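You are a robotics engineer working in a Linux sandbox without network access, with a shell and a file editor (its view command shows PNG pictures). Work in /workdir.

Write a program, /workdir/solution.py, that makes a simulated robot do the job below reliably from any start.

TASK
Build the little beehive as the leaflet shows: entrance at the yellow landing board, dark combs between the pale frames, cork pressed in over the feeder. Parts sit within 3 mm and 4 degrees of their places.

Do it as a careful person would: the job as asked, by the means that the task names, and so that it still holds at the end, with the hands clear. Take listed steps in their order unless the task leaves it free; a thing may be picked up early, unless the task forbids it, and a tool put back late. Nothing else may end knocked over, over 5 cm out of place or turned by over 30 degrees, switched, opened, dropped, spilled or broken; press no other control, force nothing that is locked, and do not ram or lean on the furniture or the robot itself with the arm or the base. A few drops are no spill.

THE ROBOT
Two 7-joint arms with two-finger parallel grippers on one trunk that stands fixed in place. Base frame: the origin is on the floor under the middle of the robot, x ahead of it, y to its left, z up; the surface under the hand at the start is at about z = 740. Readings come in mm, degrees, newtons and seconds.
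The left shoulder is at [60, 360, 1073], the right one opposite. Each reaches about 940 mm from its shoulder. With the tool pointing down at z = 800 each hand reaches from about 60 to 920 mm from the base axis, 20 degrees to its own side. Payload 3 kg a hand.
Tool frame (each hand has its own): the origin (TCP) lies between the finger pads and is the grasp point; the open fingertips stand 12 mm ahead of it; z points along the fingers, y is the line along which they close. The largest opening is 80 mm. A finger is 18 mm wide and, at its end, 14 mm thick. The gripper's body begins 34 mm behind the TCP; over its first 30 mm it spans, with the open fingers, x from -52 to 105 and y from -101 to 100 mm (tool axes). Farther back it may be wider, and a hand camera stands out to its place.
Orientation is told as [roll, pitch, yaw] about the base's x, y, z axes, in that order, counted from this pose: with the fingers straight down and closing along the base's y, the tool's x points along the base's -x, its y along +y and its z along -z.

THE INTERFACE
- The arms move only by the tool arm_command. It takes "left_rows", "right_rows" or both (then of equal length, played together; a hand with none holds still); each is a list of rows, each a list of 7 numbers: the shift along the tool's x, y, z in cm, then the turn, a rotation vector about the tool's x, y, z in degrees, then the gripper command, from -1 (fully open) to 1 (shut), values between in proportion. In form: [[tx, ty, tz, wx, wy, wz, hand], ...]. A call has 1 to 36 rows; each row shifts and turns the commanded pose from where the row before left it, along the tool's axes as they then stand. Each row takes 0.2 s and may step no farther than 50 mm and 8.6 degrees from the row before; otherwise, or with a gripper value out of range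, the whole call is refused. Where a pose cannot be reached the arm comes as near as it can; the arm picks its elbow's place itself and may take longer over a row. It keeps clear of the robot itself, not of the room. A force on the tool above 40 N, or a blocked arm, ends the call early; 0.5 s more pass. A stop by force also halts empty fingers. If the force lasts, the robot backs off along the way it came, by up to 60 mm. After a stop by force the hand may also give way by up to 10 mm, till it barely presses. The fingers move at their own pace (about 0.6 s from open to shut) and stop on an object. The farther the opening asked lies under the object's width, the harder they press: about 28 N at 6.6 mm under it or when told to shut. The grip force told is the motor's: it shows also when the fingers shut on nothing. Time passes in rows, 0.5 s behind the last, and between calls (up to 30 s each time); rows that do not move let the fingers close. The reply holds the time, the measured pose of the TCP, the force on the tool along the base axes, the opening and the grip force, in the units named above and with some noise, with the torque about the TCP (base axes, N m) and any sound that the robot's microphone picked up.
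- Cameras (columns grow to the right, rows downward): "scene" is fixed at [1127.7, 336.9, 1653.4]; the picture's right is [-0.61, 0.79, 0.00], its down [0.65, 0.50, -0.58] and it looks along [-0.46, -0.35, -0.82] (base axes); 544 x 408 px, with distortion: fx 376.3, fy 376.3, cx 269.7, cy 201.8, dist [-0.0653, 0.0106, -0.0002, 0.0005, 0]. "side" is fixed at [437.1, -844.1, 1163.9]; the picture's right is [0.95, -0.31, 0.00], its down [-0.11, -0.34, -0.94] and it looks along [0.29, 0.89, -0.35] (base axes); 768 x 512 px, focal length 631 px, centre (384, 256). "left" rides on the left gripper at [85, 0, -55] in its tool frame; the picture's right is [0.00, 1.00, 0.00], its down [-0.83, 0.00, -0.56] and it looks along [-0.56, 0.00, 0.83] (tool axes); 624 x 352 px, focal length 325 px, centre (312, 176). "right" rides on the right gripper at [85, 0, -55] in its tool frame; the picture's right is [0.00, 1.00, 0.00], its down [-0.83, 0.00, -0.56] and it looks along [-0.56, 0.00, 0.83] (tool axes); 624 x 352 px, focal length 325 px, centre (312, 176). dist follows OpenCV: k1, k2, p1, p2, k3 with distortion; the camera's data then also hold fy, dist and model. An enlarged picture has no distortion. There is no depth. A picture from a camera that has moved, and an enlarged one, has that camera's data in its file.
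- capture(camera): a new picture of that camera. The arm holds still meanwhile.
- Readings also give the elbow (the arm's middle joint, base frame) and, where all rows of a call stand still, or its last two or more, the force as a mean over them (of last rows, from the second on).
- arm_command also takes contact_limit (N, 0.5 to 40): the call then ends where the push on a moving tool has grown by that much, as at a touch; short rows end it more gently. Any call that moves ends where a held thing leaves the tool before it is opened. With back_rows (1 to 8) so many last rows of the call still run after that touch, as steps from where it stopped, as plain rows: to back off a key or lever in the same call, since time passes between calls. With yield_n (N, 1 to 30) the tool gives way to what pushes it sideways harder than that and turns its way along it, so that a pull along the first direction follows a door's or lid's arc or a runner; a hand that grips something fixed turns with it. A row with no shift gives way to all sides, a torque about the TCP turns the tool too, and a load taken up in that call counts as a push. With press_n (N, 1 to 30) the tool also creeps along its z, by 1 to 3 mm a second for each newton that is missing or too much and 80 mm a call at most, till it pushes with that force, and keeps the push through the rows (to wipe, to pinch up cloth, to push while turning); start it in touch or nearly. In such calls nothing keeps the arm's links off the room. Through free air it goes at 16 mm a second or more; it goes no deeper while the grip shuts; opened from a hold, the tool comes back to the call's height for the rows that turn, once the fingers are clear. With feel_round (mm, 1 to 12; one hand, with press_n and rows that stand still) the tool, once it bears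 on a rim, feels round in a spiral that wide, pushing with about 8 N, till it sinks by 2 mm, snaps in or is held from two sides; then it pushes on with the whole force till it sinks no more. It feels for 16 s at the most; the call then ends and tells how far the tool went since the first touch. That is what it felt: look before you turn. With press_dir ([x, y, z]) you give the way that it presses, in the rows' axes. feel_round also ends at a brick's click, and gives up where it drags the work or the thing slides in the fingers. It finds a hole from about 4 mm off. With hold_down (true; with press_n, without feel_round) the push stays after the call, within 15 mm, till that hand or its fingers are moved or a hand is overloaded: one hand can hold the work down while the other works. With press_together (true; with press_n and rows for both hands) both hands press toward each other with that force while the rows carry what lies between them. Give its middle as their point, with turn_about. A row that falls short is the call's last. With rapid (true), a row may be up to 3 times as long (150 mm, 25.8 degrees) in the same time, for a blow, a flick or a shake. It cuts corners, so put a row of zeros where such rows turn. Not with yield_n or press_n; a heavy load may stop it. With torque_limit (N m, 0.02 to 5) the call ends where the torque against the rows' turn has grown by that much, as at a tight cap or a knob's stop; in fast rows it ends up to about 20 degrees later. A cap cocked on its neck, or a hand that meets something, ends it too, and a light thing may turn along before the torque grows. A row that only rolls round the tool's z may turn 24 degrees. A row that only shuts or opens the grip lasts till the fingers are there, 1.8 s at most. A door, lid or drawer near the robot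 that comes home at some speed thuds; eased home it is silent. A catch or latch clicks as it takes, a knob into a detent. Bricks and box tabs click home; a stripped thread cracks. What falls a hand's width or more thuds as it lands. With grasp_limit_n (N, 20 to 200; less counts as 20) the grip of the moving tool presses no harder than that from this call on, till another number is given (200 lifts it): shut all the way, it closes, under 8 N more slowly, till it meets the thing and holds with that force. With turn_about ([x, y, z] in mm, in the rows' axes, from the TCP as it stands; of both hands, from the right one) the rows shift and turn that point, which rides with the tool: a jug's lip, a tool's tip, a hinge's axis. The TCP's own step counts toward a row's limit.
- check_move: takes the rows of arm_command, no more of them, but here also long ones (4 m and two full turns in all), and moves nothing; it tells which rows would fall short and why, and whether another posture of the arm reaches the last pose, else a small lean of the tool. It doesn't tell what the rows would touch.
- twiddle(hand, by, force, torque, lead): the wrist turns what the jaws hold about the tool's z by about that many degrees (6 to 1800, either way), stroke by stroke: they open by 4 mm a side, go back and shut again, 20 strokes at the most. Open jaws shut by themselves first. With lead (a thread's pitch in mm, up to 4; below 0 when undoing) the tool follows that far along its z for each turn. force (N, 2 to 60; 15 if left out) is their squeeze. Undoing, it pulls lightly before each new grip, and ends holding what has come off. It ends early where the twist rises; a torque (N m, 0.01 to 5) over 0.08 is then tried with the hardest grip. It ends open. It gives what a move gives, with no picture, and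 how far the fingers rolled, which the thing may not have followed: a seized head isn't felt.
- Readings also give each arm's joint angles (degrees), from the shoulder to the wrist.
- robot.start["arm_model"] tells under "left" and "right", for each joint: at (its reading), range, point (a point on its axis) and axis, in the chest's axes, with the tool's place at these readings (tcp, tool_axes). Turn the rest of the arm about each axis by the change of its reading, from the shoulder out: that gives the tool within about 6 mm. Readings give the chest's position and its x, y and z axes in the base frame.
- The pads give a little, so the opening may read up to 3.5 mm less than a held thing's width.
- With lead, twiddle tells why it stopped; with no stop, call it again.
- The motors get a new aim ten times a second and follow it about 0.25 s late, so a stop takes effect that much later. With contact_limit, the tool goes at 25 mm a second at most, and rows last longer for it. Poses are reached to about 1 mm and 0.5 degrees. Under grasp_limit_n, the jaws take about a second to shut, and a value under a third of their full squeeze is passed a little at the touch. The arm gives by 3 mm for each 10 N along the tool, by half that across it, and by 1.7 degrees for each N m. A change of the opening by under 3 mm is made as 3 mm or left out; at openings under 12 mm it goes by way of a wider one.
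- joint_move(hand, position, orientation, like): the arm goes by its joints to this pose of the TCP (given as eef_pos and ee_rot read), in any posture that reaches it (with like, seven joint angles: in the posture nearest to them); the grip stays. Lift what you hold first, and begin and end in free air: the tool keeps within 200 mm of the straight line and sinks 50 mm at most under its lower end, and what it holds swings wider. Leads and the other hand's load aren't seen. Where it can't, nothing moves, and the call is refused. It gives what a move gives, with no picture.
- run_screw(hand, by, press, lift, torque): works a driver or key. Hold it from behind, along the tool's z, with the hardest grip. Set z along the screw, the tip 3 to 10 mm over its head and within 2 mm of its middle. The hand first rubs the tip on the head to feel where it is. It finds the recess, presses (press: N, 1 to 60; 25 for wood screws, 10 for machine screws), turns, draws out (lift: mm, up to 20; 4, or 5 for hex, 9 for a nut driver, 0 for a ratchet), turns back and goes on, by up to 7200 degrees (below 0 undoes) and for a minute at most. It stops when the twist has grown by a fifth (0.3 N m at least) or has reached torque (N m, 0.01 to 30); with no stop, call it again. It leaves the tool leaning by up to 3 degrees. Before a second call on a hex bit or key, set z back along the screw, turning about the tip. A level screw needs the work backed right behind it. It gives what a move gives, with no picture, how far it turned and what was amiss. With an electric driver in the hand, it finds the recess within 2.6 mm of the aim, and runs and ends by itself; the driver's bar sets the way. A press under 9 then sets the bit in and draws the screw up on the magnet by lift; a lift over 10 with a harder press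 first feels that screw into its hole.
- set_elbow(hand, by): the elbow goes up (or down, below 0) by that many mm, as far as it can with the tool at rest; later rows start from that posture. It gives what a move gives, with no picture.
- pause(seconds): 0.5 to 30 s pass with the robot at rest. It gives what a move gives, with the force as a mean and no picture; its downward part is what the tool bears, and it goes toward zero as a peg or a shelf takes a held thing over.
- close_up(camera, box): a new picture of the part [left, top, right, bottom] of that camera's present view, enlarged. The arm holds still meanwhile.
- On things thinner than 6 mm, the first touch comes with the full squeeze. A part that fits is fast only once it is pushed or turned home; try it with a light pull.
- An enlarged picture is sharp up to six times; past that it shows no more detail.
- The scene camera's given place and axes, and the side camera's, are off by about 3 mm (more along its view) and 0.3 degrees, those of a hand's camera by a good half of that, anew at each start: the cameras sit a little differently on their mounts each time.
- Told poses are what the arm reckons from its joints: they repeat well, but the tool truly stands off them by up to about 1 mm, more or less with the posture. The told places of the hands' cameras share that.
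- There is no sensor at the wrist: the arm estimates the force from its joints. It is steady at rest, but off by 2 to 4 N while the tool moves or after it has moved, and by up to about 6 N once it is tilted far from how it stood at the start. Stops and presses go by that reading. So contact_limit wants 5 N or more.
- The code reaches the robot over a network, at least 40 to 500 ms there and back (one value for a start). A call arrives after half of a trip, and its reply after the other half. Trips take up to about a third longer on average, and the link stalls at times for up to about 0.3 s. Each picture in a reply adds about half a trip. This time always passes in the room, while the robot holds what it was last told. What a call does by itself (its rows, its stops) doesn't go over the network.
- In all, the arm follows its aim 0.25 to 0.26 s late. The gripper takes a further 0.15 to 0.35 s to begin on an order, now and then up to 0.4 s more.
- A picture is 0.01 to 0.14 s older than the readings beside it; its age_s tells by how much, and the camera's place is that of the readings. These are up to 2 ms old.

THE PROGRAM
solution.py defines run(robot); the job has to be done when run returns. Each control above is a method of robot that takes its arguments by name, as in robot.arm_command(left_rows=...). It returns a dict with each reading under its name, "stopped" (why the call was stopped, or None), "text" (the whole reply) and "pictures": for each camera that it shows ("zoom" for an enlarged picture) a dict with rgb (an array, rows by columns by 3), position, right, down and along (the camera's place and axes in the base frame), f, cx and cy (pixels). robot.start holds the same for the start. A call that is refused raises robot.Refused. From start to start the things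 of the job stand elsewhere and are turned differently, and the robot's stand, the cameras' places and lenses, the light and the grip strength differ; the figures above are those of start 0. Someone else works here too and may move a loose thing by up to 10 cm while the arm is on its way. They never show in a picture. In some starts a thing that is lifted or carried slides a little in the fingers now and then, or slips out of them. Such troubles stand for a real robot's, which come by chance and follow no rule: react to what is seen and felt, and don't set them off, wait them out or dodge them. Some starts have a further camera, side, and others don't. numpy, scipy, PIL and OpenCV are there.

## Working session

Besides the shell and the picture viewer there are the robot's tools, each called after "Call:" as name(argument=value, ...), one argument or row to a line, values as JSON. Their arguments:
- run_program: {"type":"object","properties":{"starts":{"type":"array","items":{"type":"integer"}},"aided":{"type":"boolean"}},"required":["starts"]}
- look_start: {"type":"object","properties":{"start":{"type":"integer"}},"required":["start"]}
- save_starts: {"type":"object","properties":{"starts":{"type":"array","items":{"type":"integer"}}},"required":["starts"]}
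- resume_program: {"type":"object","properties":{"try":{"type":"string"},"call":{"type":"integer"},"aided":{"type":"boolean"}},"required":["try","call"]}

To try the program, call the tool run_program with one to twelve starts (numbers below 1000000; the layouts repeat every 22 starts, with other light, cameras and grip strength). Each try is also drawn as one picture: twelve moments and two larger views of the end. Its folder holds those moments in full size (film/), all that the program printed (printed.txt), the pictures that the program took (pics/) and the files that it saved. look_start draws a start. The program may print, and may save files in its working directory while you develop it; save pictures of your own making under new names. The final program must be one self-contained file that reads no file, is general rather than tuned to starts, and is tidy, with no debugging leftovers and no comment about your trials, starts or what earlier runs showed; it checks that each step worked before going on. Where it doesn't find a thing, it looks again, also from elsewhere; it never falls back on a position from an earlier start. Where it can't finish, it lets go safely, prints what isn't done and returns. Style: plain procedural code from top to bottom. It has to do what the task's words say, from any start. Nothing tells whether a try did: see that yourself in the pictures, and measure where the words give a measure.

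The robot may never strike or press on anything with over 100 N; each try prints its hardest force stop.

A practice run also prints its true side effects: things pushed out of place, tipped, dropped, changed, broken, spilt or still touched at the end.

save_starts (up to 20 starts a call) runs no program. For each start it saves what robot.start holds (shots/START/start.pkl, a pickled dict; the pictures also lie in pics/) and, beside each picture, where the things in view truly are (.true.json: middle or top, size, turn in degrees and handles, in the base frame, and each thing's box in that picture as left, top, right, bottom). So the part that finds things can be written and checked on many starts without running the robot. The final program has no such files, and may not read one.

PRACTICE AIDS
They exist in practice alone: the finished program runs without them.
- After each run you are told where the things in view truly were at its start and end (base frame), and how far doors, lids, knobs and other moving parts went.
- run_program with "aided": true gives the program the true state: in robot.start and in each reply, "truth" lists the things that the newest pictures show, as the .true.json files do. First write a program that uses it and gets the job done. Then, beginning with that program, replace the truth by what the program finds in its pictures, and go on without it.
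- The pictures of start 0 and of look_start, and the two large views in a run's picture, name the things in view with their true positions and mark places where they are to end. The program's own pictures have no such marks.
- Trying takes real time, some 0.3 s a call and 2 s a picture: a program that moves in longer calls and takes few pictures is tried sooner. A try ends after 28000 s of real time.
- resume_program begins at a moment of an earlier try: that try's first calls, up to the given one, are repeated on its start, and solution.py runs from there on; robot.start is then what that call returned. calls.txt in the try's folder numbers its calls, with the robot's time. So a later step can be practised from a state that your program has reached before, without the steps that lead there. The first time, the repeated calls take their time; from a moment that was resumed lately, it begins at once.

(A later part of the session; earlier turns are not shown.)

```bash
cd /workdir && cat src/1_head.py src/2_shapes.py
```

```text
"""Builds the little beehive: walls, frames, inner cover, cork and roof, in the leaflet's order.

Parts are found by matching their edges and colours in the hand cameras' pictures. The hive
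floor is first drawn near enough for an upright hand to reach all of it.
Lengths are in mm and angles in degrees; poses are 4 x 4 matrices in the base frame.
"""
import cv2
import numpy as np
from numpy.linalg import inv, norm
from scipy.spatial.transform import Rotation

TABLE = 740.0
TABLE_X, TABLE_Y = (530.0, 1280.0), (-700.0, 700.0)


# ---------------------------------------------------------------- poses

def pose(place=(0, 0, 0), roll=0.0, pitch=0.0, yaw=0.0):
    T = np.eye(4)
    T[:3, :3] = Rotation.from_euler("xyz", [roll, pitch, yaw], degrees=True).as_matrix()
    T[:3, 3] = place
    return T


def shift(x=0.0, y=0.0, z=0.0):
    return pose((x, y, z))


def shifts(steps):
    return twist(np.concatenate([steps, np.zeros_like(steps)], -1))


def turns(rotations):
    return twist(np.concatenate([np.zeros_like(rotations), rotations], -1))


def twist(step):
    """The pose(s) given by a shift and a rotation vector."""
    step = np.asarray(step, float)
    T = np.tile(np.eye(4), step.shape[:-1] + (1, 1))
    T[..., :3, :3] = Rotation.from_rotvec(step[..., 3:].reshape(-1, 3), degrees=True).as_matrix().reshape(*T.shape[:-2], 3, 3)
    T[..., :3, 3] = step[..., :3]
    return T


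def untwist(T):
    return np.r_[T[:3, 3], Rotation.from_matrix(T[:3, :3]).as_rotvec(degrees=True)]


def apart(A, B):
    """The distance and the angle between two poses."""
    step = untwist(inv(A) @ B)
    return norm(step[:3]), norm(step[3:])


def apply(T, points):
    return np.asarray(points, float) @ np.swapaxes(T[..., :3, :3], -1, -2) + (
        T[..., None, :3, 3] if T.ndim > 2 else T[:3, 3])


def heading(T):
    """How far a pose is turned about the vertical."""
    return np.degrees(np.arctan2(T[..., 1, 0] - T[..., 0, 1], T[..., 0, 0] + T[..., 1, 1]))


def angle_of(cosine):
    return np.degrees(np.arccos(np.clip(cosine, -1, 1)))


def wrap(angle, middle=0.0):
    return (angle - middle + 180) % 360 - 180 + middle


def grid(*axes):
    return np.stack(np.meshgrid(*axes, indexing="ij"), -1).reshape(-1, len(axes)).astype(float)


# ---------------------------------------------------------------- the parts' shapes

WOOD = (125, 105, 82)       # the table's red, green and blue; the parts' colours are given for the same light
BLUE, YELLOW, GREEN, ORANGE = (114, 154, 170), (210, 174, 66), (94, 118, 93), (183, 132, 77)
PALE, WHITE, TAN, CORK = (225, 195, 141), (244, 241, 230), (168, 148, 107), (191, 149, 96)
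BROWN, LEMON, SHADED_BLUE, BEECH = (123, 82, 57), (238, 210, 97), (83, 114, 128), (185, 140, 85)
WAX, HONEY, GREY, STRAW = (190, 160, 68), (128, 82, 44), (70, 70, 67), (211, 178, 87)
LIGHTS = np.array([(1.08, 1.08, 1.1), (0.83, 0.81, 0.79), (0.64, 0.6, 0.57), (0.47, 0.43, 0.39)])     # from bright to shaded


def prism(outline, low, high, axis=2):
    """An outline drawn out along an axis: its edges (top, bottom, sides) and bounding planes."""
    rings = np.zeros((2, len(outline), 3))
    rings[:, :, [k for k in range(3) if k != axis]] = outline
    rings[:, :, axis] = [[low], [high]]
    after = np.roll(rings, -1, axis=1)
    way = np.eye(3)[axis]
    normals = np.cross(after[0] - rings[0], way)
    normals /= norm(normals, axis=1, keepdims=True)
    normals *= np.sign(((rings[0] - rings[0].mean(0)) * normals).sum(1))[:, None]
    planes = np.r_[np.c_[normals, (normals * rings[0]).sum(1)], [[*way, high], [*-way, -low]]]
    return {"top": np.stack([rings[1], after[1]], 1), "bottom": np.stack([rings[0], after[0]], 1),
            "sides": np.stack([rings[0], rings[1]], 1), "planes": planes}


def box(x, y, z):
    return prism([(x[0], y[0]), (x[1], y[0]), (x[1], y[1]), (x[0], y[1])], min(z), max(z))


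def both(half):
    return -half, half


def ring(radius, x=0.0, sides=20):
    angles = np.arange(sides) * 2 * np.pi / sides
    return np.c_[x + radius * np.cos(angles), radius * np.sin(angles)]


def all_edges(pieces):
    return [piece[kind] for piece in pieces for kind in ("top", "bottom", "sides")]


def spots(colour, xs, ys, zs):
    return [(point, colour) for point in grid(xs, ys, zs)]


def painted(colour, *solids):
    return [{**solid, "colour": colour} for solid in solids]


def shape(edges, solids, coloured):
    """Points along the edges with their directions, the convex solids, and spots of known colour that show from above."""
    points, ways = [], []
    for a, b in np.concatenate(edges):
        count = max(1, round(0.8 * norm(b - a) ** 0.72))
        points += [a + (b - a) * (k + 0.5) / count for k in range(count)]
        ways += [(b - a) / norm(b - a)] * count
    corners = [solid["sides"].reshape(-1, 3) for solid in solids]
    return {"points": np.array(points), "ways": np.array(ways), "corners": corners,
            "solids": [solid["planes"] for solid in solids], "paints": np.array([solid["colour"] for solid in solids]),
            "bounds": np.array([np.concatenate(corners).min(0), np.concatenate(corners).max(0)]),
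            "spots": np.array([spot for spot, _ in coloured]), "colours": np.array([colour for _, colour in coloured])}


def floor_shape():
    """Origin under the middle of the box, x away from the landing board."""
    solids = painted(ORANGE, box(both(107), both(77), (9.5, 19))) + painted(YELLOW, box((-145, -107), both(45), (10.5, 18.5)))
    edges = all_edges(solids)
    post = np.array([(0, 0), (24, 0), (24, 5.9), (18, 5.9), (18, 16.1), (24, 16.1),
                     (24, 24), (16.1, 24), (16.1, 18), (5.9, 18), (5.9, 24), (0, 24)])
    cores = np.array([[(0, 18), (0, 18)], [(0, 24), (0, 5.9)], [(0, 5.9), (0, 24)], [(16.1, 24), (16.1, 24)]])
    for sx, sy in grid((-1, 1), (-1, 1)):
        outline = prism(((107, 77) - post) * (sx, sy), 19, 125)
        edges += [outline["top"], outline["sides"]]
        solids += painted(ORANGE, *(box(sx * (107 - x), sy * (77 - y), (0, 125)) for x, y in cores))
    return shape(edges, solids, spots(YELLOW, [-126], [0, -32, 32], [18.5])
                 + spots(ORANGE, [-98, 98], [-68, 68], [125]) + spots(ORANGE, [-70, 0, 70], [-50, 50], [19]))


def long_wall_shape():
    """Origin in the middle of the top edge, as for all walls and frames; the rail is on the +y side."""
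    solids = painted(BLUE, box(both(88.5), both(4.5), (-105, 0))) + painted(TAN, box(both(81.6), (4.5, 11.5), (-31, -19)))
    for k in range(6):
        a, b = max(-81.6, (k - 3) * 32 + 8.7), min(81.6, (k - 2) * 32 - 8.7)
        solids += painted(TAN, prism([(a, -19), (b, -19), (b, -12), (b - 3, -9), (a + 3, -9), (a, -12)], 4.5, 11.5, 1))
    return shape(all_edges(solids), solids, spots(BLUE, [0, -82, -55, -28, 28, 55, 82], [0], [0])
                 + spots(TAN, [-48, -16, 16, 48], [8.5], [-9]) + spots(SHADED_BLUE, [-64, -22, 22, 64], [-4.5], [-22]))


def entrance_wall_shape():
    outline = [(-58.5, 0), (58.5, 0), (58.5, -105), (22, -105), (22, -96), (-22, -96), (-22, -105), (-58.5, -105)]
    solids = painted(YELLOW, box(both(58.5), both(4.5), (-96, 0)), *(box((22 * s, 58.5 * s), both(4.5), (-105, -96)) for s in (-1, 1)))
    return shape(all_edges([prism(outline, -4.5, 4.5, 1)]), solids, spots(YELLOW, [0, -53, -35, -18, 18, 35, 53], [0], [0]))


def vent_wall_shape():
    wall = painted(BLUE, box(both(58.5), both(4.5), (-105, 0)))
    grille = [prism([(-x, -46 - z), (x, -46 - z), (x, z - 46), (-x, z - 46)], -4.55, 4.55, 1) for x, z in ((30, 18), (27, 15))]
    return shape(all_edges(wall) + [piece[face] for piece in grille for face in ("top", "bottom")],
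                 wall + painted(GREY, grille[0]), spots(BLUE, [0, -53, -35, -18, 18, 35, 53], [0], [0]))


def frame_shape(label, filling, half_depth):
    bars = painted(PALE, box(both(60.5), both(8), (-10, 0)), box((44, 50), both(7.8), (-89, -10)),
                   box((-50, -44), both(7.8), (-89, -10)), box(both(44), both(7.8), (-89, -83)))
    mark = painted(label, box(both(20), both(6), (-1, 0.05)))
    return shape(all_edges(bars) + [mark[0]["top"]], bars + mark + painted(filling, box(both(44), both(half_depth), (-83, -10))),
                 spots(label, [0, -14, -7, 7, 14], [0], [0]) + spots(PALE, [-54, -40, -27, 27, 40, 54], [0], [0]))


def feeder_shape():
    solids = painted(WHITE, box((20, 60.5), both(8), (-10, 0)), box((-60.5, -20), both(8), (-10, 0)),
                     box(both(49.5), both(12), (-89, -10)),
                     box(both(24), (8, 11.6), (-10, 0)), box(both(24), (-11.6, -8), (-10, 0)))
    return shape(all_edges(solids), solids, spots(WHITE, [40, 54, 27, -27, -40, -54], [0], [0]))


def cover_shape():
    """Origin under the middle, x toward the hole."""
    plate, plug, hole = box(both(107), both(77), (6, 12)), box(both(82), both(60), (0, 6)), prism(ring(9.5, 64), -0.05, 12.05)
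    neck, knob, crown = prism(ring(9), 12, 21), prism(ring(13), 21, 32), prism(ring(11), 32, 34)
    return shape(all_edges([plate]) + [knob["top"], knob["bottom"], hole["top"]],
                 painted(PALE, plate, plug) + painted(BROWN, neck, knob, crown) + painted(GREY, hole),
                 spots(BROWN, [0], [0], [34]) + spots(PALE, [-98, -35, 35, 98], [-68, 68], [12]) + spots(PALE, [-64], [0, -4, 4], [12]))


def cork_shape():
    head, shaft = prism(ring(15), 12.3, 24), prism(ring(9), 0, 12.3)
    return shape([head["top"], head["bottom"], shaft["bottom"]], painted(CORK, head, shaft), spots(CORK, [0, -8, 8], [0, -8, 8], [25]))


def roof_shape():
    """Origin under the middle, level with the skirt's lower edge, x along the ridge."""
    solids = painted(ORANGE, box(both(123.5), both(8), (63, 81)),
                     prism([(-86.2, 0), (86.2, 0), (86.2, 35.5), (0, 61), (-86.2, 35.5)], -116.4, 116.4, 0))
    solids += painted(GREEN, *(prism([(0, 64.8), (s * 95, 36.9), (s * 95, 33), (0, 61)], -124, 124, 0) for s in (-1, 1)))
    return shape(all_edges(solids), solids, spots(ORANGE, [0, -112, 112], [0], [81]) + spots(GREEN, [-112, 0, 112], [-84, 84], [40]))


def stand_shape(width, length):
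    solids = painted(BEECH, box(both(width / 2), both(length / 2), (0, 27)))
    return shape(all_edges(solids), solids, [])


def table_shape():
    """In the base frame."""
    solids = (painted(STRAW, box(TABLE_X, TABLE_Y, (TABLE - 30, TABLE - 0.1)))
              + painted(WOOD, box(np.add(TABLE_X, (35, -35)), np.add(TABLE_Y, (35, -35)), (TABLE - 1, TABLE))))
    return shape(all_edges(solids), solids, [])


SHAPES = {"floor": floor_shape(), "long wall": long_wall_shape(), "entrance wall": entrance_wall_shape(),
          "vent wall": vent_wall_shape(), "feeder": feeder_shape(), "comb": frame_shape(BROWN, HONEY, 6),
          "pale frame": frame_shape(LEMON, WAX, 2), "cover": cover_shape(), "cork": cork_shape(),
          "roof": roof_shape(), "wall stand": stand_shape(110, 200), "frame stand": stand_shape(80, 244), "table": table_shape()}
STANDS = ["wall stand", "frame stand"]

# How high over the table each part's origin is while the part waits (walls and frames in their stands).
WAITING = {"floor": 0, "cover": 0, "cork": 0, "roof": 0, "long wall": 115, "entrance wall": 115,
           "vent wall": 115, "feeder": 99, "comb": 99, "pale frame": 99}


def kind(name):
    return name.rstrip("12 ")


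def shape_of(name):
    return SHAPES[kind(name)]


def hidden(points, eye, solids):
    """Which of the points lie in or behind one of the solids, seen from the eye."""
    covered = np.zeros(len(points), bool)
    for planes in solids:
        out_point = points @ planes[:, :3].T - planes[:, 3] + 0.15
        out_eye = planes[:, :3] @ eye - planes[:, 3] + 0.15
        cut = out_point / np.where(out_point == out_eye, 1e-9, out_point - out_eye)
        enter = np.where(out_point > 0, np.where(out_eye > 0, 2, cut), 0).max(1)
        leave = np.where((out_point <= 0) & (out_eye > 0), cut, 1).min(1)
        covered |= enter < leave
    return covered


def first_hits(starts, ways, solids):
    """For rays: how far each goes till it meets one of the solids, which that is, and its normal there."""
    lengths, which, normals = np.full(len(ways), np.inf), np.zeros(len(ways), int), np.zeros((len(ways), 3))
    for k, planes in enumerate(solids):
        closing = -ways @ planes[:, :3].T
        cuts = (starts @ planes[:, :3].T - planes[:, 3]) / np.where(closing == 0, 1e-9, closing)
        entries = np.where(closing >= 0, cuts, -np.inf)
        enter, leave = entries.max(1), np.where(closing < 0, cuts, np.inf).min(1)
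        hit = (0 < enter) & (enter < np.minimum(leave, lengths))
        lengths[hit], which[hit], normals[hit] = enter[hit], k, planes[entries[hit].argmax(1), :3]
    return lengths, which, normals


def skin_of(model, dice, count=240):
    """Evenly spread points of a part's surface, their normals, and the solids that they lie on."""
    aims, ways = dice.uniform(*model["bounds"], (9000, 3)), Rotation.random(9000, dice).apply((1, 0, 0))
    lengths, which, normals = first_hits(aims - 400 * ways, ways, model["solids"])
    hit = lengths < np.inf
    points = aims[hit] + (lengths[hit, None] - 400) * ways[hit]
    traits = np.c_[points, 0.1 * np.ptp(model["bounds"], axis=0).max() * normals[hit]]
    chosen, distances = [], np.full(len(points), np.inf)
    for _ in range(count):
        chosen.append(distances.argmax())
        distances = np.minimum(distances, norm(traits - traits[chosen[-1]], axis=1))
    return points[chosen], normals[hit][chosen], which[hit][chosen]


def hand_solids(opening):
    """Fingers, gripper and wrist, in the tool's axes."""
    half = opening / 2 + 0.5
    fingers = [box(both(x), (s * half, s * (half + y)), z) for s in (-1, 1)
               for x, y, z in ((10, 14.5, (-9, 13)), (12, 28, (-36, -9)))]
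    return [solid["planes"] for solid in fingers + [box(both(32), both(103), (-115, -34)), box(both(48), both(48), (-340, -115))]]


CAMERA_SOLIDS = [box((68, 106), both(18), (-88, -50))["planes"], box((30, 80), both(8), (-112, -66))["planes"]]
```

```bash
cd /workdir && cat src/3_vision.py
```

```text
# ---------------------------------------------------------------- seeing

places = {}   # part -> its pose, as last seen
built = {}    # part in the hive -> its pose in the floor's axes
astray = set()    # parts that have fallen or jammed, and may lie anyhow
hands = {}    # side -> what is known of that hand

ON_TABLE = np.array([20, 20, 0.15, 0.03, 0.03, 10])    # how far a fit may move a part, in the part's axes
IN_STAND = np.array([20, 20, 0.3, 0.5, 0.1, 10])
LOOSE = np.array([20, 20, 20, 10, 10, 10])
HIVE = np.array([10, 10, 0.5, 0.08, 0.08, 5])
MOUNT_DOUBT = np.array([2, 2, 4, 0.25, 0.25, 0.25])    # how far off a camera may be, in its own axes
EYE_DOUBT = np.array([0.5, 0.5, 0.8, 0.08, 0.08, 0.08])    # the same, once it has been calibrated


def view_of(picture, side):
    """A hand camera's picture, made ready for matching."""
    told = np.eye(4)
    axes = np.c_[picture["right"], picture["down"], picture["along"]]
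    told[:3, :3], told[:3, 3] = Rotation.from_matrix(axes).as_matrix(), picture["position"]
    image = np.log(cv2.GaussianBlur(picture["rgb"].astype(np.float32), (0, 0), 0.7) + 20)
    dx, dy = (cv2.Sobel(image, -1, *order, scale=1 / 8) for order in ((1, 0), (0, 1)))
    slopes = np.array([norm(dx * np.cos(a) + dy * np.sin(a), axis=2) for a in np.arange(8) * np.pi / 8])
    lines = np.clip((slopes - np.roll(slopes, 4, 0) - 0.008) / 0.04, 0, 1).astype(np.float32)
    blockers = [(hand["tool"], hand_solids(hand["opening"]) + CAMERA_SOLIDS * (other != side))
                for other, hand in hands.items()]
    view = {"side": side, "told": told, "offset": hands[side]["mount"], "blockers": blockers,
            "f": picture["f"], "centre": np.array([picture["cx"], picture["cy"]]) - 0.5,
            "image": image, "lines": np.array([cv2.GaussianBlur(line, (0, 0), 1.3) for line in lines])}
    return {**view, "tints": tint(image), "gain": camera_gain(view)}


def tint(logs):
    """From the logarithms of red, green and blue: two hues and the brightness."""
    return logs[..., [0, 2, 1]] - logs[..., 1:2] * np.float32([1, 1, 0])


def camera_gain(view):
    """By how much the camera raises red, green and blue, judged by the bare table when it was last well in sight."""
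    points = grid(np.arange(TABLE_X[0] + 45, 1000, 15), np.arange(TABLE_Y[0] + 45, TABLE_Y[1] - 45, 15), [TABLE])
    points = points[in_sight(view, None, np.eye(4), points)]
    rows, columns, _ = nearest_pixels(view, pixels(view, apply(inv(camera(view)), points)))
    gains = (np.exp(view["image"][rows, columns]) - 20) / WOOD
    gains = gains[gains.max(1) < 1.22 * gains.min(1)]
    if len(gains) > 150:
        hands[view["side"]]["gain"] = np.median(gains, axis=0)
    return hands[view["side"]]["gain"]


def camera(view):
    return view["told"] @ twist(view["offset"])


def pixels(view, points):
    """Where points given in the camera's axes show."""
    return view["centre"] + view["f"] * points[..., :2] / np.maximum(points[..., 2:], 1)


def nearest_pixels(view, at):
    """Rows and columns at these picture positions, and whether they lie in the picture."""
    rows, columns = view["image"].shape[:2]
    inside = (at[..., 0] > 3) & (at[..., 0] < columns - 4) & (at[..., 1] > 3) & (at[..., 1] < rows - 4)
    at = np.where(inside[..., None], at + 0.5, 0).astype(int)
    return at[..., 1], at[..., 0], inside


def in_sight(view, name, T, points):
    """Which of a part's points the camera sees, with the part at T."""
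    eye = camera(view)
    seen = nearest_pixels(view, pixels(view, apply(inv(eye) @ T, points)))[2]
    parts = [(place, shape_of(other)["solids"]) for other, place in {**places, name: T}.items() if other]
    for place, solids in parts + view["blockers"]:
        back = inv(place)
        seen[seen] = ~hidden(apply(back @ T, points[seen]), (back @ eye)[:3, 3], solids)
    return seen


def likeness(view, seen, colours, shading=0.22):
    """How well tints of a picture agree with the colours, as this camera shows them."""
    wanted = tint(np.log(np.minimum(255, colours * view["gain"]) + 20))
    spread = np.hypot((0.05, 0.05, shading), tint(np.log(colours + 20)) * (0.1, 0.13, 0))
    return 1 / (1 + ((((seen - wanted) / spread) ** 2).sum(-1) / 4) ** 2)


def colour_match(view, points, colours):
    rows, columns, inside = nearest_pixels(view, pixels(view, points))
    return np.where(inside, likeness(view, view["tints"][rows, columns], colours), 0.3)


def edge_match(view, poses, points, ways):
    """For each pose, how well edges run through the points in the given ways."""
    poses = inv(camera(view)) @ poses
    at = pixels(view, apply(poses, points))
    along = pixels(view, apply(poses, points + ways)) - at
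    across = np.round(np.arctan2(along[..., 0], -along[..., 1]) * 8 / np.pi).astype(int) % 8
    rows, columns, inside = nearest_pixels(view, at)
    return np.where(inside, view["lines"][across, rows, columns], 0.2).mean(-1)


def best_match(name, views, T, poses):
    """Of the poses near T, the one whose edges agree best with the pictures."""
    model, scores = shape_of(name), np.zeros(len(poses))
    for view in views:
        seen = np.flatnonzero(in_sight(view, name, T, model["points"]))
        some = seen[::max(1, len(seen) // 100)]
        if len(some):
            scores += len(seen) * edge_match(view, poses, model["points"][some], model["ways"][some])
    return poses[scores.argmax()]


def find_edges(view, name, T, reach):
    """For a part's edge points in sight: the nearest edge in the picture, within about reach pixels (more if near)."""
    model = shape_of(name)
    seen = in_sight(view, name, T, model["points"])
    points, to_camera = model["points"][seen], inv(camera(view)) @ T
    if len(points) == 0:
        return points, np.zeros((0, 2)), np.zeros((0, 2)), np.zeros(0)
    at = pixels(view, apply(to_camera, points))
    along = pixels(view, apply(to_camera, points + model["ways"][seen])) - at
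    along /= norm(along, axis=1, keepdims=True) + 1e-9
    across = along[:, ::-1] * (1, -1)
    reach = reach * np.clip(view["f"] / apply(to_camera, points)[:, 2:] / 2, 1, 2.5)
    steps = np.arange(-int(reach.max()) - 3, int(reach.max()) + 4)
    profile = 0
    for k in range(-2, 3):
        line = ((at + k * along)[:, None] + steps[:, None] * across[:, None]).astype(np.float32)
        profile += cv2.remap(view["image"], line, None, cv2.INTER_LINEAR, borderMode=cv2.BORDER_REPLICATE) / 5
    slope = norm(profile[:, 2:] - profile[:, :-2], axis=2)
    before, here, after = slope[:, :-2], slope[:, 1:-1], slope[:, 2:]
    merit = ((here >= before) & (here > after)) * np.minimum(here, 0.3) * np.exp(-(steps[2:-2] / reach) ** 2)
    best = np.arange(len(points)), merit.argmax(1)
    offset = steps[2:-2][best[1]] + (0.5 * (before - after) / np.minimum(before - 2 * here + after, -1e-6))[best]
    found = merit[best] > 0
    weight = np.clip((here[best] - 0.03) / 0.1, 0, 1) * found
    return points, at + (offset * found)[:, None] * across, across, weight


def edge_misses(view, T, edges):
    """By how many pixels a part at T misses the edges found for it, and the pixels to a millimetre there.

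    Also gives how these misses change with a twist of the part and with one of the camera.
    """
    points, at, across, _ = edges
    to_camera = inv(camera(view)) @ T
    seen = apply(to_camera, points)
    scale = view["f"] / seen[:, 2]
    pull = scale[:, None] * np.c_[across, -(across * seen[:, :2]).sum(1) / seen[:, 2]]
    own = pull @ to_camera[:3, :3]
    return (((pixels(view, seen) - at) * across).sum(1), scale,
            np.c_[own, np.radians(np.cross(points, own))], -np.c_[pull, np.radians(np.cross(seen, pull))])


def edge_share(name, T, views):
    """The share of a part's edge points in sight that lie on edges of the pictures."""
    hits = []
    for view in views:
        edges = find_edges(view, name, T, 2)
        miss, scale, _, _ = edge_misses(view, T, edges)
        hits += list((edges[3] > 0.1) & (abs(miss) < np.hypot(0.85, 0.45 * scale)))
    return float(np.mean(hits)) if len(hits) >= 12 else 0.0


def fit_together(views, parts, reaches, eye_doubts=None):
    """Lays the edges of parts on those of the pictures, and gives the parts' poses.

    A part is given by its name, its likeliest pose, the doubt about that and the pose to begin from.
    The cameras named in eye_doubts are fitted along with the parts.
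    """
    sides = list(eye_doubts or {})
    offsets = {view["side"]: view["offset"] for view in views}
    state = np.array([untwist(inv(likely) @ start) for _, likely, _, start in parts]
                     + [offsets[side] - hands[side]["mount"] for side in sides])
    stiffness = 1 / np.ravel([doubt for _, _, doubt, _ in parts] + [eye_doubts[side] for side in sides]) ** 2
    for reach in reaches:
        blocks = []
        for view in views:
            for k, (name, likely, _, _) in enumerate(parts):
                T = likely @ twist(state[k])
                edges = find_edges(view, name, T, reach)
                miss, scale, by_part, by_eye = edge_misses(view, T, edges)
                slopes = np.zeros((len(miss), *state.shape))
                slopes[:, k] = by_part
                if view["side"] in sides:
                    slopes[:, len(parts) + sides.index(view["side"])] = by_eye
                blocks.append((miss, edges[3] / (1.5 + scale ** 2 / 2), np.hypot(reach / 3, 0.25 * scale) * np.clip(scale / 2, 1, reach / 1.5),
                               slopes.reshape(len(miss), state.size)))
        miss, weight, spread, slopes = (np.concatenate(column) for column in zip(*blocks))
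        step = np.zeros(state.size)
        for _ in range(6):
            trust = weight / (1 + ((miss + slopes @ step) / spread) ** 2) ** 2
            step = np.linalg.solve(slopes.T @ (trust[:, None] * slopes) + np.diag(stiffness),
                                   -slopes.T @ (trust * miss) - stiffness * state.ravel())
        state += step.reshape(state.shape)
        for view in views:
            if view["side"] in sides:
                view["offset"] = hands[view["side"]]["mount"] + state[len(parts) + sides.index(view["side"])]
    return [likely @ twist(moved) for (_, likely, _, _), moved in zip(parts, state)]


def fit(name, likely, views, doubt, reaches=(7, 5, 3.5, 2.5, 2, 1.5, 1.5), start=None):
    """The pose of one part, and the share of its edges that are matched."""
    T, = fit_together(views, [(name, likely, doubt, likely if start is None else start)], reaches)
    return T, edge_share(name, T, views)


def track(name, likely, views, doubt, others, start=None):
    """Fits a part that may have gone to one of the other poses."""
    here = fit(name, likely, views, doubt, (4, 3, 2.5, 2, 1.5), start)
    there = fit(name, likely, views, doubt, (4, 3, 2.5, 2, 1.5), best_match(name, views, here[0], others))
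    return there if there[1] > here[1] + 0.04 else here


def colour_share(name, T, views):
    """How well the part's spots in sight have their colours."""
    model, matches = shape_of(name), [0.5]
    for view in views:
        seen = in_sight(view, name, T, model["spots"])
        matches += list(colour_match(view, apply(inv(camera(view)) @ T, model["spots"][seen]), model["colours"][seen]))
    return np.mean(matches[1:] or matches)


def either_way(name, T, views, doubt):
    """Fits a part near T, also turned right round. Gives the better pose and the match's merit."""
    options = []
    for guess in (T, T @ pose(yaw=180)):
        U, share = fit(name, guess, views, doubt, (4, 3, 2.5, 2, 1.5))
        options.append((U, share * colour_share(name, U, views) ** 0.6))
    return options[int(options[1][1] > options[0][1] + 0.03)]


def taken(name, T):
    """Whether another part is known to be where this one would be."""
    middle = apply(T, shape_of(name)["bounds"].mean(0))
    return any((planes[:, :3] @ apply(inv(place), middle) - planes[:, 3]).max() < 4
               for other, place in places.items() if other != name for planes in shape_of(other)["solids"])


def guesses_for(name, view, near):
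    """The likeliest poses of a waiting part, anywhere in a picture and turned anyhow."""
    model, rest = shape_of(name), shift(z=TABLE + WAITING[kind(name)])
    overhead = apply(inv(rest), (0, 0, 5000))
    on_top = ~np.any([hidden(model["spots"], eye, model["solids"])
                      for eye in apply(inv(rest), grid(both(600), both(600), [5000]))], axis=0)
    marks, colours = apply(rest, model["spots"][on_top]), model["colours"][on_top]
    outline = np.flatnonzero(~hidden(model["points"], overhead, model["solids"]))
    outline = outline[apply(rest, model["points"][outline])[:, 2] > marks[:, 2].min() - 3]
    outline = outline[::max(1, len(outline) // 120)]
    to_camera = inv(camera(view))

    anchors = grid(np.arange(TABLE_X[0], 1000, 2.5), np.arange(*TABLE_Y, 2.5), [marks[0, 2]])
    if near is not None:
        anchors = anchors[norm(anchors[:, :2] - near[:2, 3], axis=1) < 280]
    anchors = anchors[colour_match(view, apply(to_camera, anchors), colours[0]) > 0.4]
    anchors = anchors[::max(1, round(len(anchors) / 5000))]
    if len(anchors) == 0:
        return []
    span = norm(marks[:, :2] - marks[0, :2], axis=1).max()
    poses, scores = [], []
    for yaw in np.arange(0, 360, 360 / round(span * 1.3)):
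        turn = pose(yaw=yaw)
        origins = anchors - apply(turn, marks[0])
        score = colour_match(view, apply(to_camera, origins[:, None] + apply(turn, marks)), colours).mean(1)
        best = np.argsort(-score)[:600]
        poses.append(twist(np.c_[origins[best], np.zeros((len(best), 3))]) @ turn @ rest)
        scores.append(score[best])
    poses, scores = np.concatenate(poses), np.concatenate(scores)
    best = np.argsort(-scores)[:12000]
    poses = poses[best]
    scores = scores[best] * edge_match(view, poses, model["points"][outline], model["ways"][outline])

    guesses = []
    while len(guesses) < 3 and scores.max() > 0.1:
        guess = poses[scores.argmax()]
        like = norm(poses[:, :3, 3] - guess[:3, 3], axis=1) < 8
        if span > 30:
            like &= abs((poses[:, :3, 0] * guess[:3, 0]).sum(1)) > 0.95
        scores[like] = 0
        if not taken(name, guess):
            guesses.append(guess)
    return guesses


def search(name, views, doubt, near=None):
    """Looks all over some pictures for a waiting part. Gives its pose and the match's merit."""
    options = [either_way(name, fit(name, guess, views, doubt, (7, 5, 3.5))[0], views, doubt)
               for view in views for guess in guesses_for(name, view, near)]
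    return max((option for option in options if not taken(name, option[0])), key=lambda option: option[1], default=(None, 0))


def blocks(ignore):
    """The corners of each convex piece of the known parts."""
    return [apply(place, corners) for name, place in places.items() if name not in ignore
            for corners in shape_of(name)["corners"]]


def map_cells(points):
    return np.clip((points[..., :2] - (300, -800)) / 2 + 0.5, 0, (549, 799)).astype(np.int32)


def relief(ignore, margin):
    """A map of how high the table and the known parts stand, each widened by the margin."""
    chart = np.zeros((800, 550), np.float32)
    for block in sorted([grid(TABLE_X, TABLE_Y, [TABLE])] + blocks(ignore), key=lambda block: block[:, 2].max()):
        cv2.fillConvexPoly(chart, cv2.convexHull(map_cells(block)), float(block[:, 2].max()))
    return cv2.dilate(chart, cv2.getStructuringElement(cv2.MORPH_ELLIPSE, (margin + 1, margin + 1)))


def height_over(chart, points):
    cells = map_cells(points)
    return points[..., 2] - chart[cells[..., 1], cells[..., 0]]


def backdrop(view, name):
    """Draws the table and the other known parts. Gives each pixel's depth, and the colour that is to be expected there."""
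    rows, columns = view["image"].shape[:2]
    rays = np.c_[(grid(np.arange(0.5, rows, 2), np.arange(0.5, columns, 2))[:, ::-1] - view["centre"]) / view["f"],
                 np.ones(rows * columns // 4)]
    depths, colours = np.full(len(rays), 3000.0), np.zeros((len(rays), 3))
    for other, place in {**places, "table": np.eye(4)}.items():
        model, eye = shape_of(other), inv(place) @ camera(view)
        ways = rays @ eye[:3, :3].T
        near = np.flatnonzero(first_hits(eye[:3, 3], ways, [box(*model["bounds"].T)["planes"]])[0] < depths * (other != name))
        lengths, which, _ = first_hits(eye[:3, 3], ways[near], model["solids"])
        nearer = lengths < depths[near]
        depths[near[nearer]], colours[near[nearer]] = lengths[nearer], model["paints"][which[nearer]]
    for place, solids in view["blockers"]:
        eye = inv(place) @ camera(view)
        depths = np.minimum(depths, first_hits(eye[:3, 3], rays @ eye[:3, :3].T, solids)[0])
    return (values.reshape(rows // 2, columns // 2, -1).repeat(2, 0).repeat(2, 1) for values in (depths, colours))


def evidence_in(view, name):
    """How much each pixel speaks for each of a part's solids rather than for the known scene, and the scene's depth."""
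    def shows(colour):
        return np.max([likeness(view, view["tints"], colour * light, 0.13) for light in LIGHTS], axis=0)

    depths, expected = backdrop(view, name)
    explained = np.where(expected.any(2), 0.25, 0.6)
    for colour in np.unique(expected[::2, ::2].reshape(-1, 3), axis=0):
        region = cv2.dilate((expected == colour).all(2).astype(np.uint8), np.ones((5, 5), np.uint8))
        explained = np.maximum(explained, region * shows(colour))
    colours, which = np.unique(shape_of(name)["paints"], axis=0, return_inverse=True)
    return np.array([shows(colour) - explained for colour in colours], np.float32)[which.ravel()], depths[..., 0]


def skin_match(skin, views, evidence, poses):
    """For each pose, how much the pictures speak for the part's being there, and how much of it they show."""
    points, normals, which = skin
    matched, shown = 0, 1e-6
    for view, (chart, depths) in zip(views, evidence):
        to_camera = inv(camera(view)) @ poses
        seen = apply(to_camera, points)
        rows, columns, inside = nearest_pixels(view, pixels(view, seen))
        eyes = -np.einsum("nij,ni->nj", to_camera[:, :3, :3], to_camera[:, :3, 3])
        areas = np.maximum(0, eyes @ normals.T - (points * normals).sum(1)) / norm(eyes, axis=1, keepdims=True)
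        areas *= inside & (seen[..., 2] < depths[rows, columns] + 4)
        matched += (areas * chart[which, rows, columns]).mean(1)
        shown += areas.mean(1)
    return matched / len(views), shown / len(views)


def climb(rate, poses, centre, sizes, dice):
    """Improves each pose by random steps of the given sizes. Gives the poses, the best first."""
    for size in sizes:
        steps = dice.normal(size=(len(poses), 14, 6)) * size * dice.choice([0.3, 1], (len(poses), 14, 6))
        steps[:, 0] = 0
        tried = poses[:, None] @ shift(*centre) @ twist(steps) @ shift(*-centre)
        rates = rate(tried.reshape(-1, 4, 4)).reshape(len(poses), -1)
        poses = tried[np.arange(len(poses)), rates.argmax(1)]
    return poses[np.argsort(-rates.max(1))]


def distinct(poses, centre, count, distance, angle):
    """The first few of the poses that differ from each other."""
    kept = []
    for T in poses:
        if len(kept) < count and not any(norm(apply(T, centre) - apply(K, centre)) < distance and apart(T, K)[1] <= angle
                                         for K in kept):
            kept.append(T)
    return kept


def overlap(name, T):
    """The share of a part's edge points that lie well within the table or other parts."""
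    points = apply(T, shape_of(name)["points"])
    return np.mean((gap(points, [name, *STANDS]) < -2) | (points[:, 2] < TABLE - 2.5))


def search_loose(name, views, guesses):
    """Looks in several pictures for a part that may lie anywhere and anyhow. Gives its pose and the match's merit."""
    dice, model = np.random.default_rng(0), shape_of(name)
    centre, size = model["bounds"].mean(0), np.ptp(model["bounds"], axis=0)
    skin, evidence = skin_of(model, dice), [evidence_in(view, name) for view in views]
    ground = relief([name, *STANDS], 0)

    def rate(poses, count):
        sunk = np.mean(height_over(ground, apply(poses, skin[0][:40])) < -12, axis=1)
        return skin_match([trait[:count] for trait in skin], views, evidence, poses)[0] - 0.05 * sunk

    seeds = grid(np.arange(TABLE_X[0] - 20, 1100, 7), np.arange(*TABLE_Y, 7), np.arange(TABLE + 6, TABLE + 200, 8))
    seeds, chance = seeds[height_over(ground, seeds) > 0], 0
    for view, (chart, depths) in zip(views, evidence):
        seen = apply(inv(camera(view)), seeds)
        rows, columns, inside = nearest_pixels(view, pixels(view, seen))
        chance += cv2.blur(chart.max(0), (7, 7))[rows, columns] * inside * (seen[:, 2] < depths[rows, columns])
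    chance = np.exp(5 * chance)
    seeds = seeds[dice.choice(len(seeds), 600, p=chance / chance.sum())]
    poses = shifts(seeds) @ turns(Rotation.random(len(seeds), dice).as_rotvec(degrees=True)) @ shift(*-centre)
    stride = np.r_[np.full(3, size.max() / 100), 1, 1, 1]
    poses = climb(lambda poses: rate(poses, 50), poses, centre, np.outer([40, 40, 30, 30, 20, 20, 15, 15], stride), dice)
    poses = climb(lambda poses: rate(poses, 120), poses[:150], centre, np.outer([20, 15, 15, 10, 10, 7, 7, 5], stride), dice)

    quarter_turns = turns(Rotation.create_group("O").as_rotvec(degrees=True))
    alike = [shift(*centre) @ turn @ shift(*-centre) for turn in quarter_turns if abs(abs(turn[:3, :3]) @ size - size).max() < 35]
    poses = np.array([T @ turn for T in distinct(poses, centre, 6, 0.3 * size.max(), 30) for turn in alike] * 2 + guesses)
    poses = climb(lambda poses: rate(poses, 240), poses, centre, np.outer([8, 8, 5, 5, 4, 3, 3, 2, 2, 1], stride), dice)

    options = []
    for guess in [*guesses, *distinct(poses, centre, 14, 8, 12)]:
        T, share = fit(name, guess, views, LOOSE, (8, 6, 4, 3, 2, 1.5))
        matched, shown = np.ravel(skin_match(skin, views, evidence, T[None]))
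        options.append((share * max(0, matched) ** 0.5 * (1 - overlap(name, T)) ** 4, T, share))
        trace("option", T, share, matched, shown, overlap(name, T), options[-1][0])
    _, T, share = max(options, key=lambda option: option[0])
    return T, share
```

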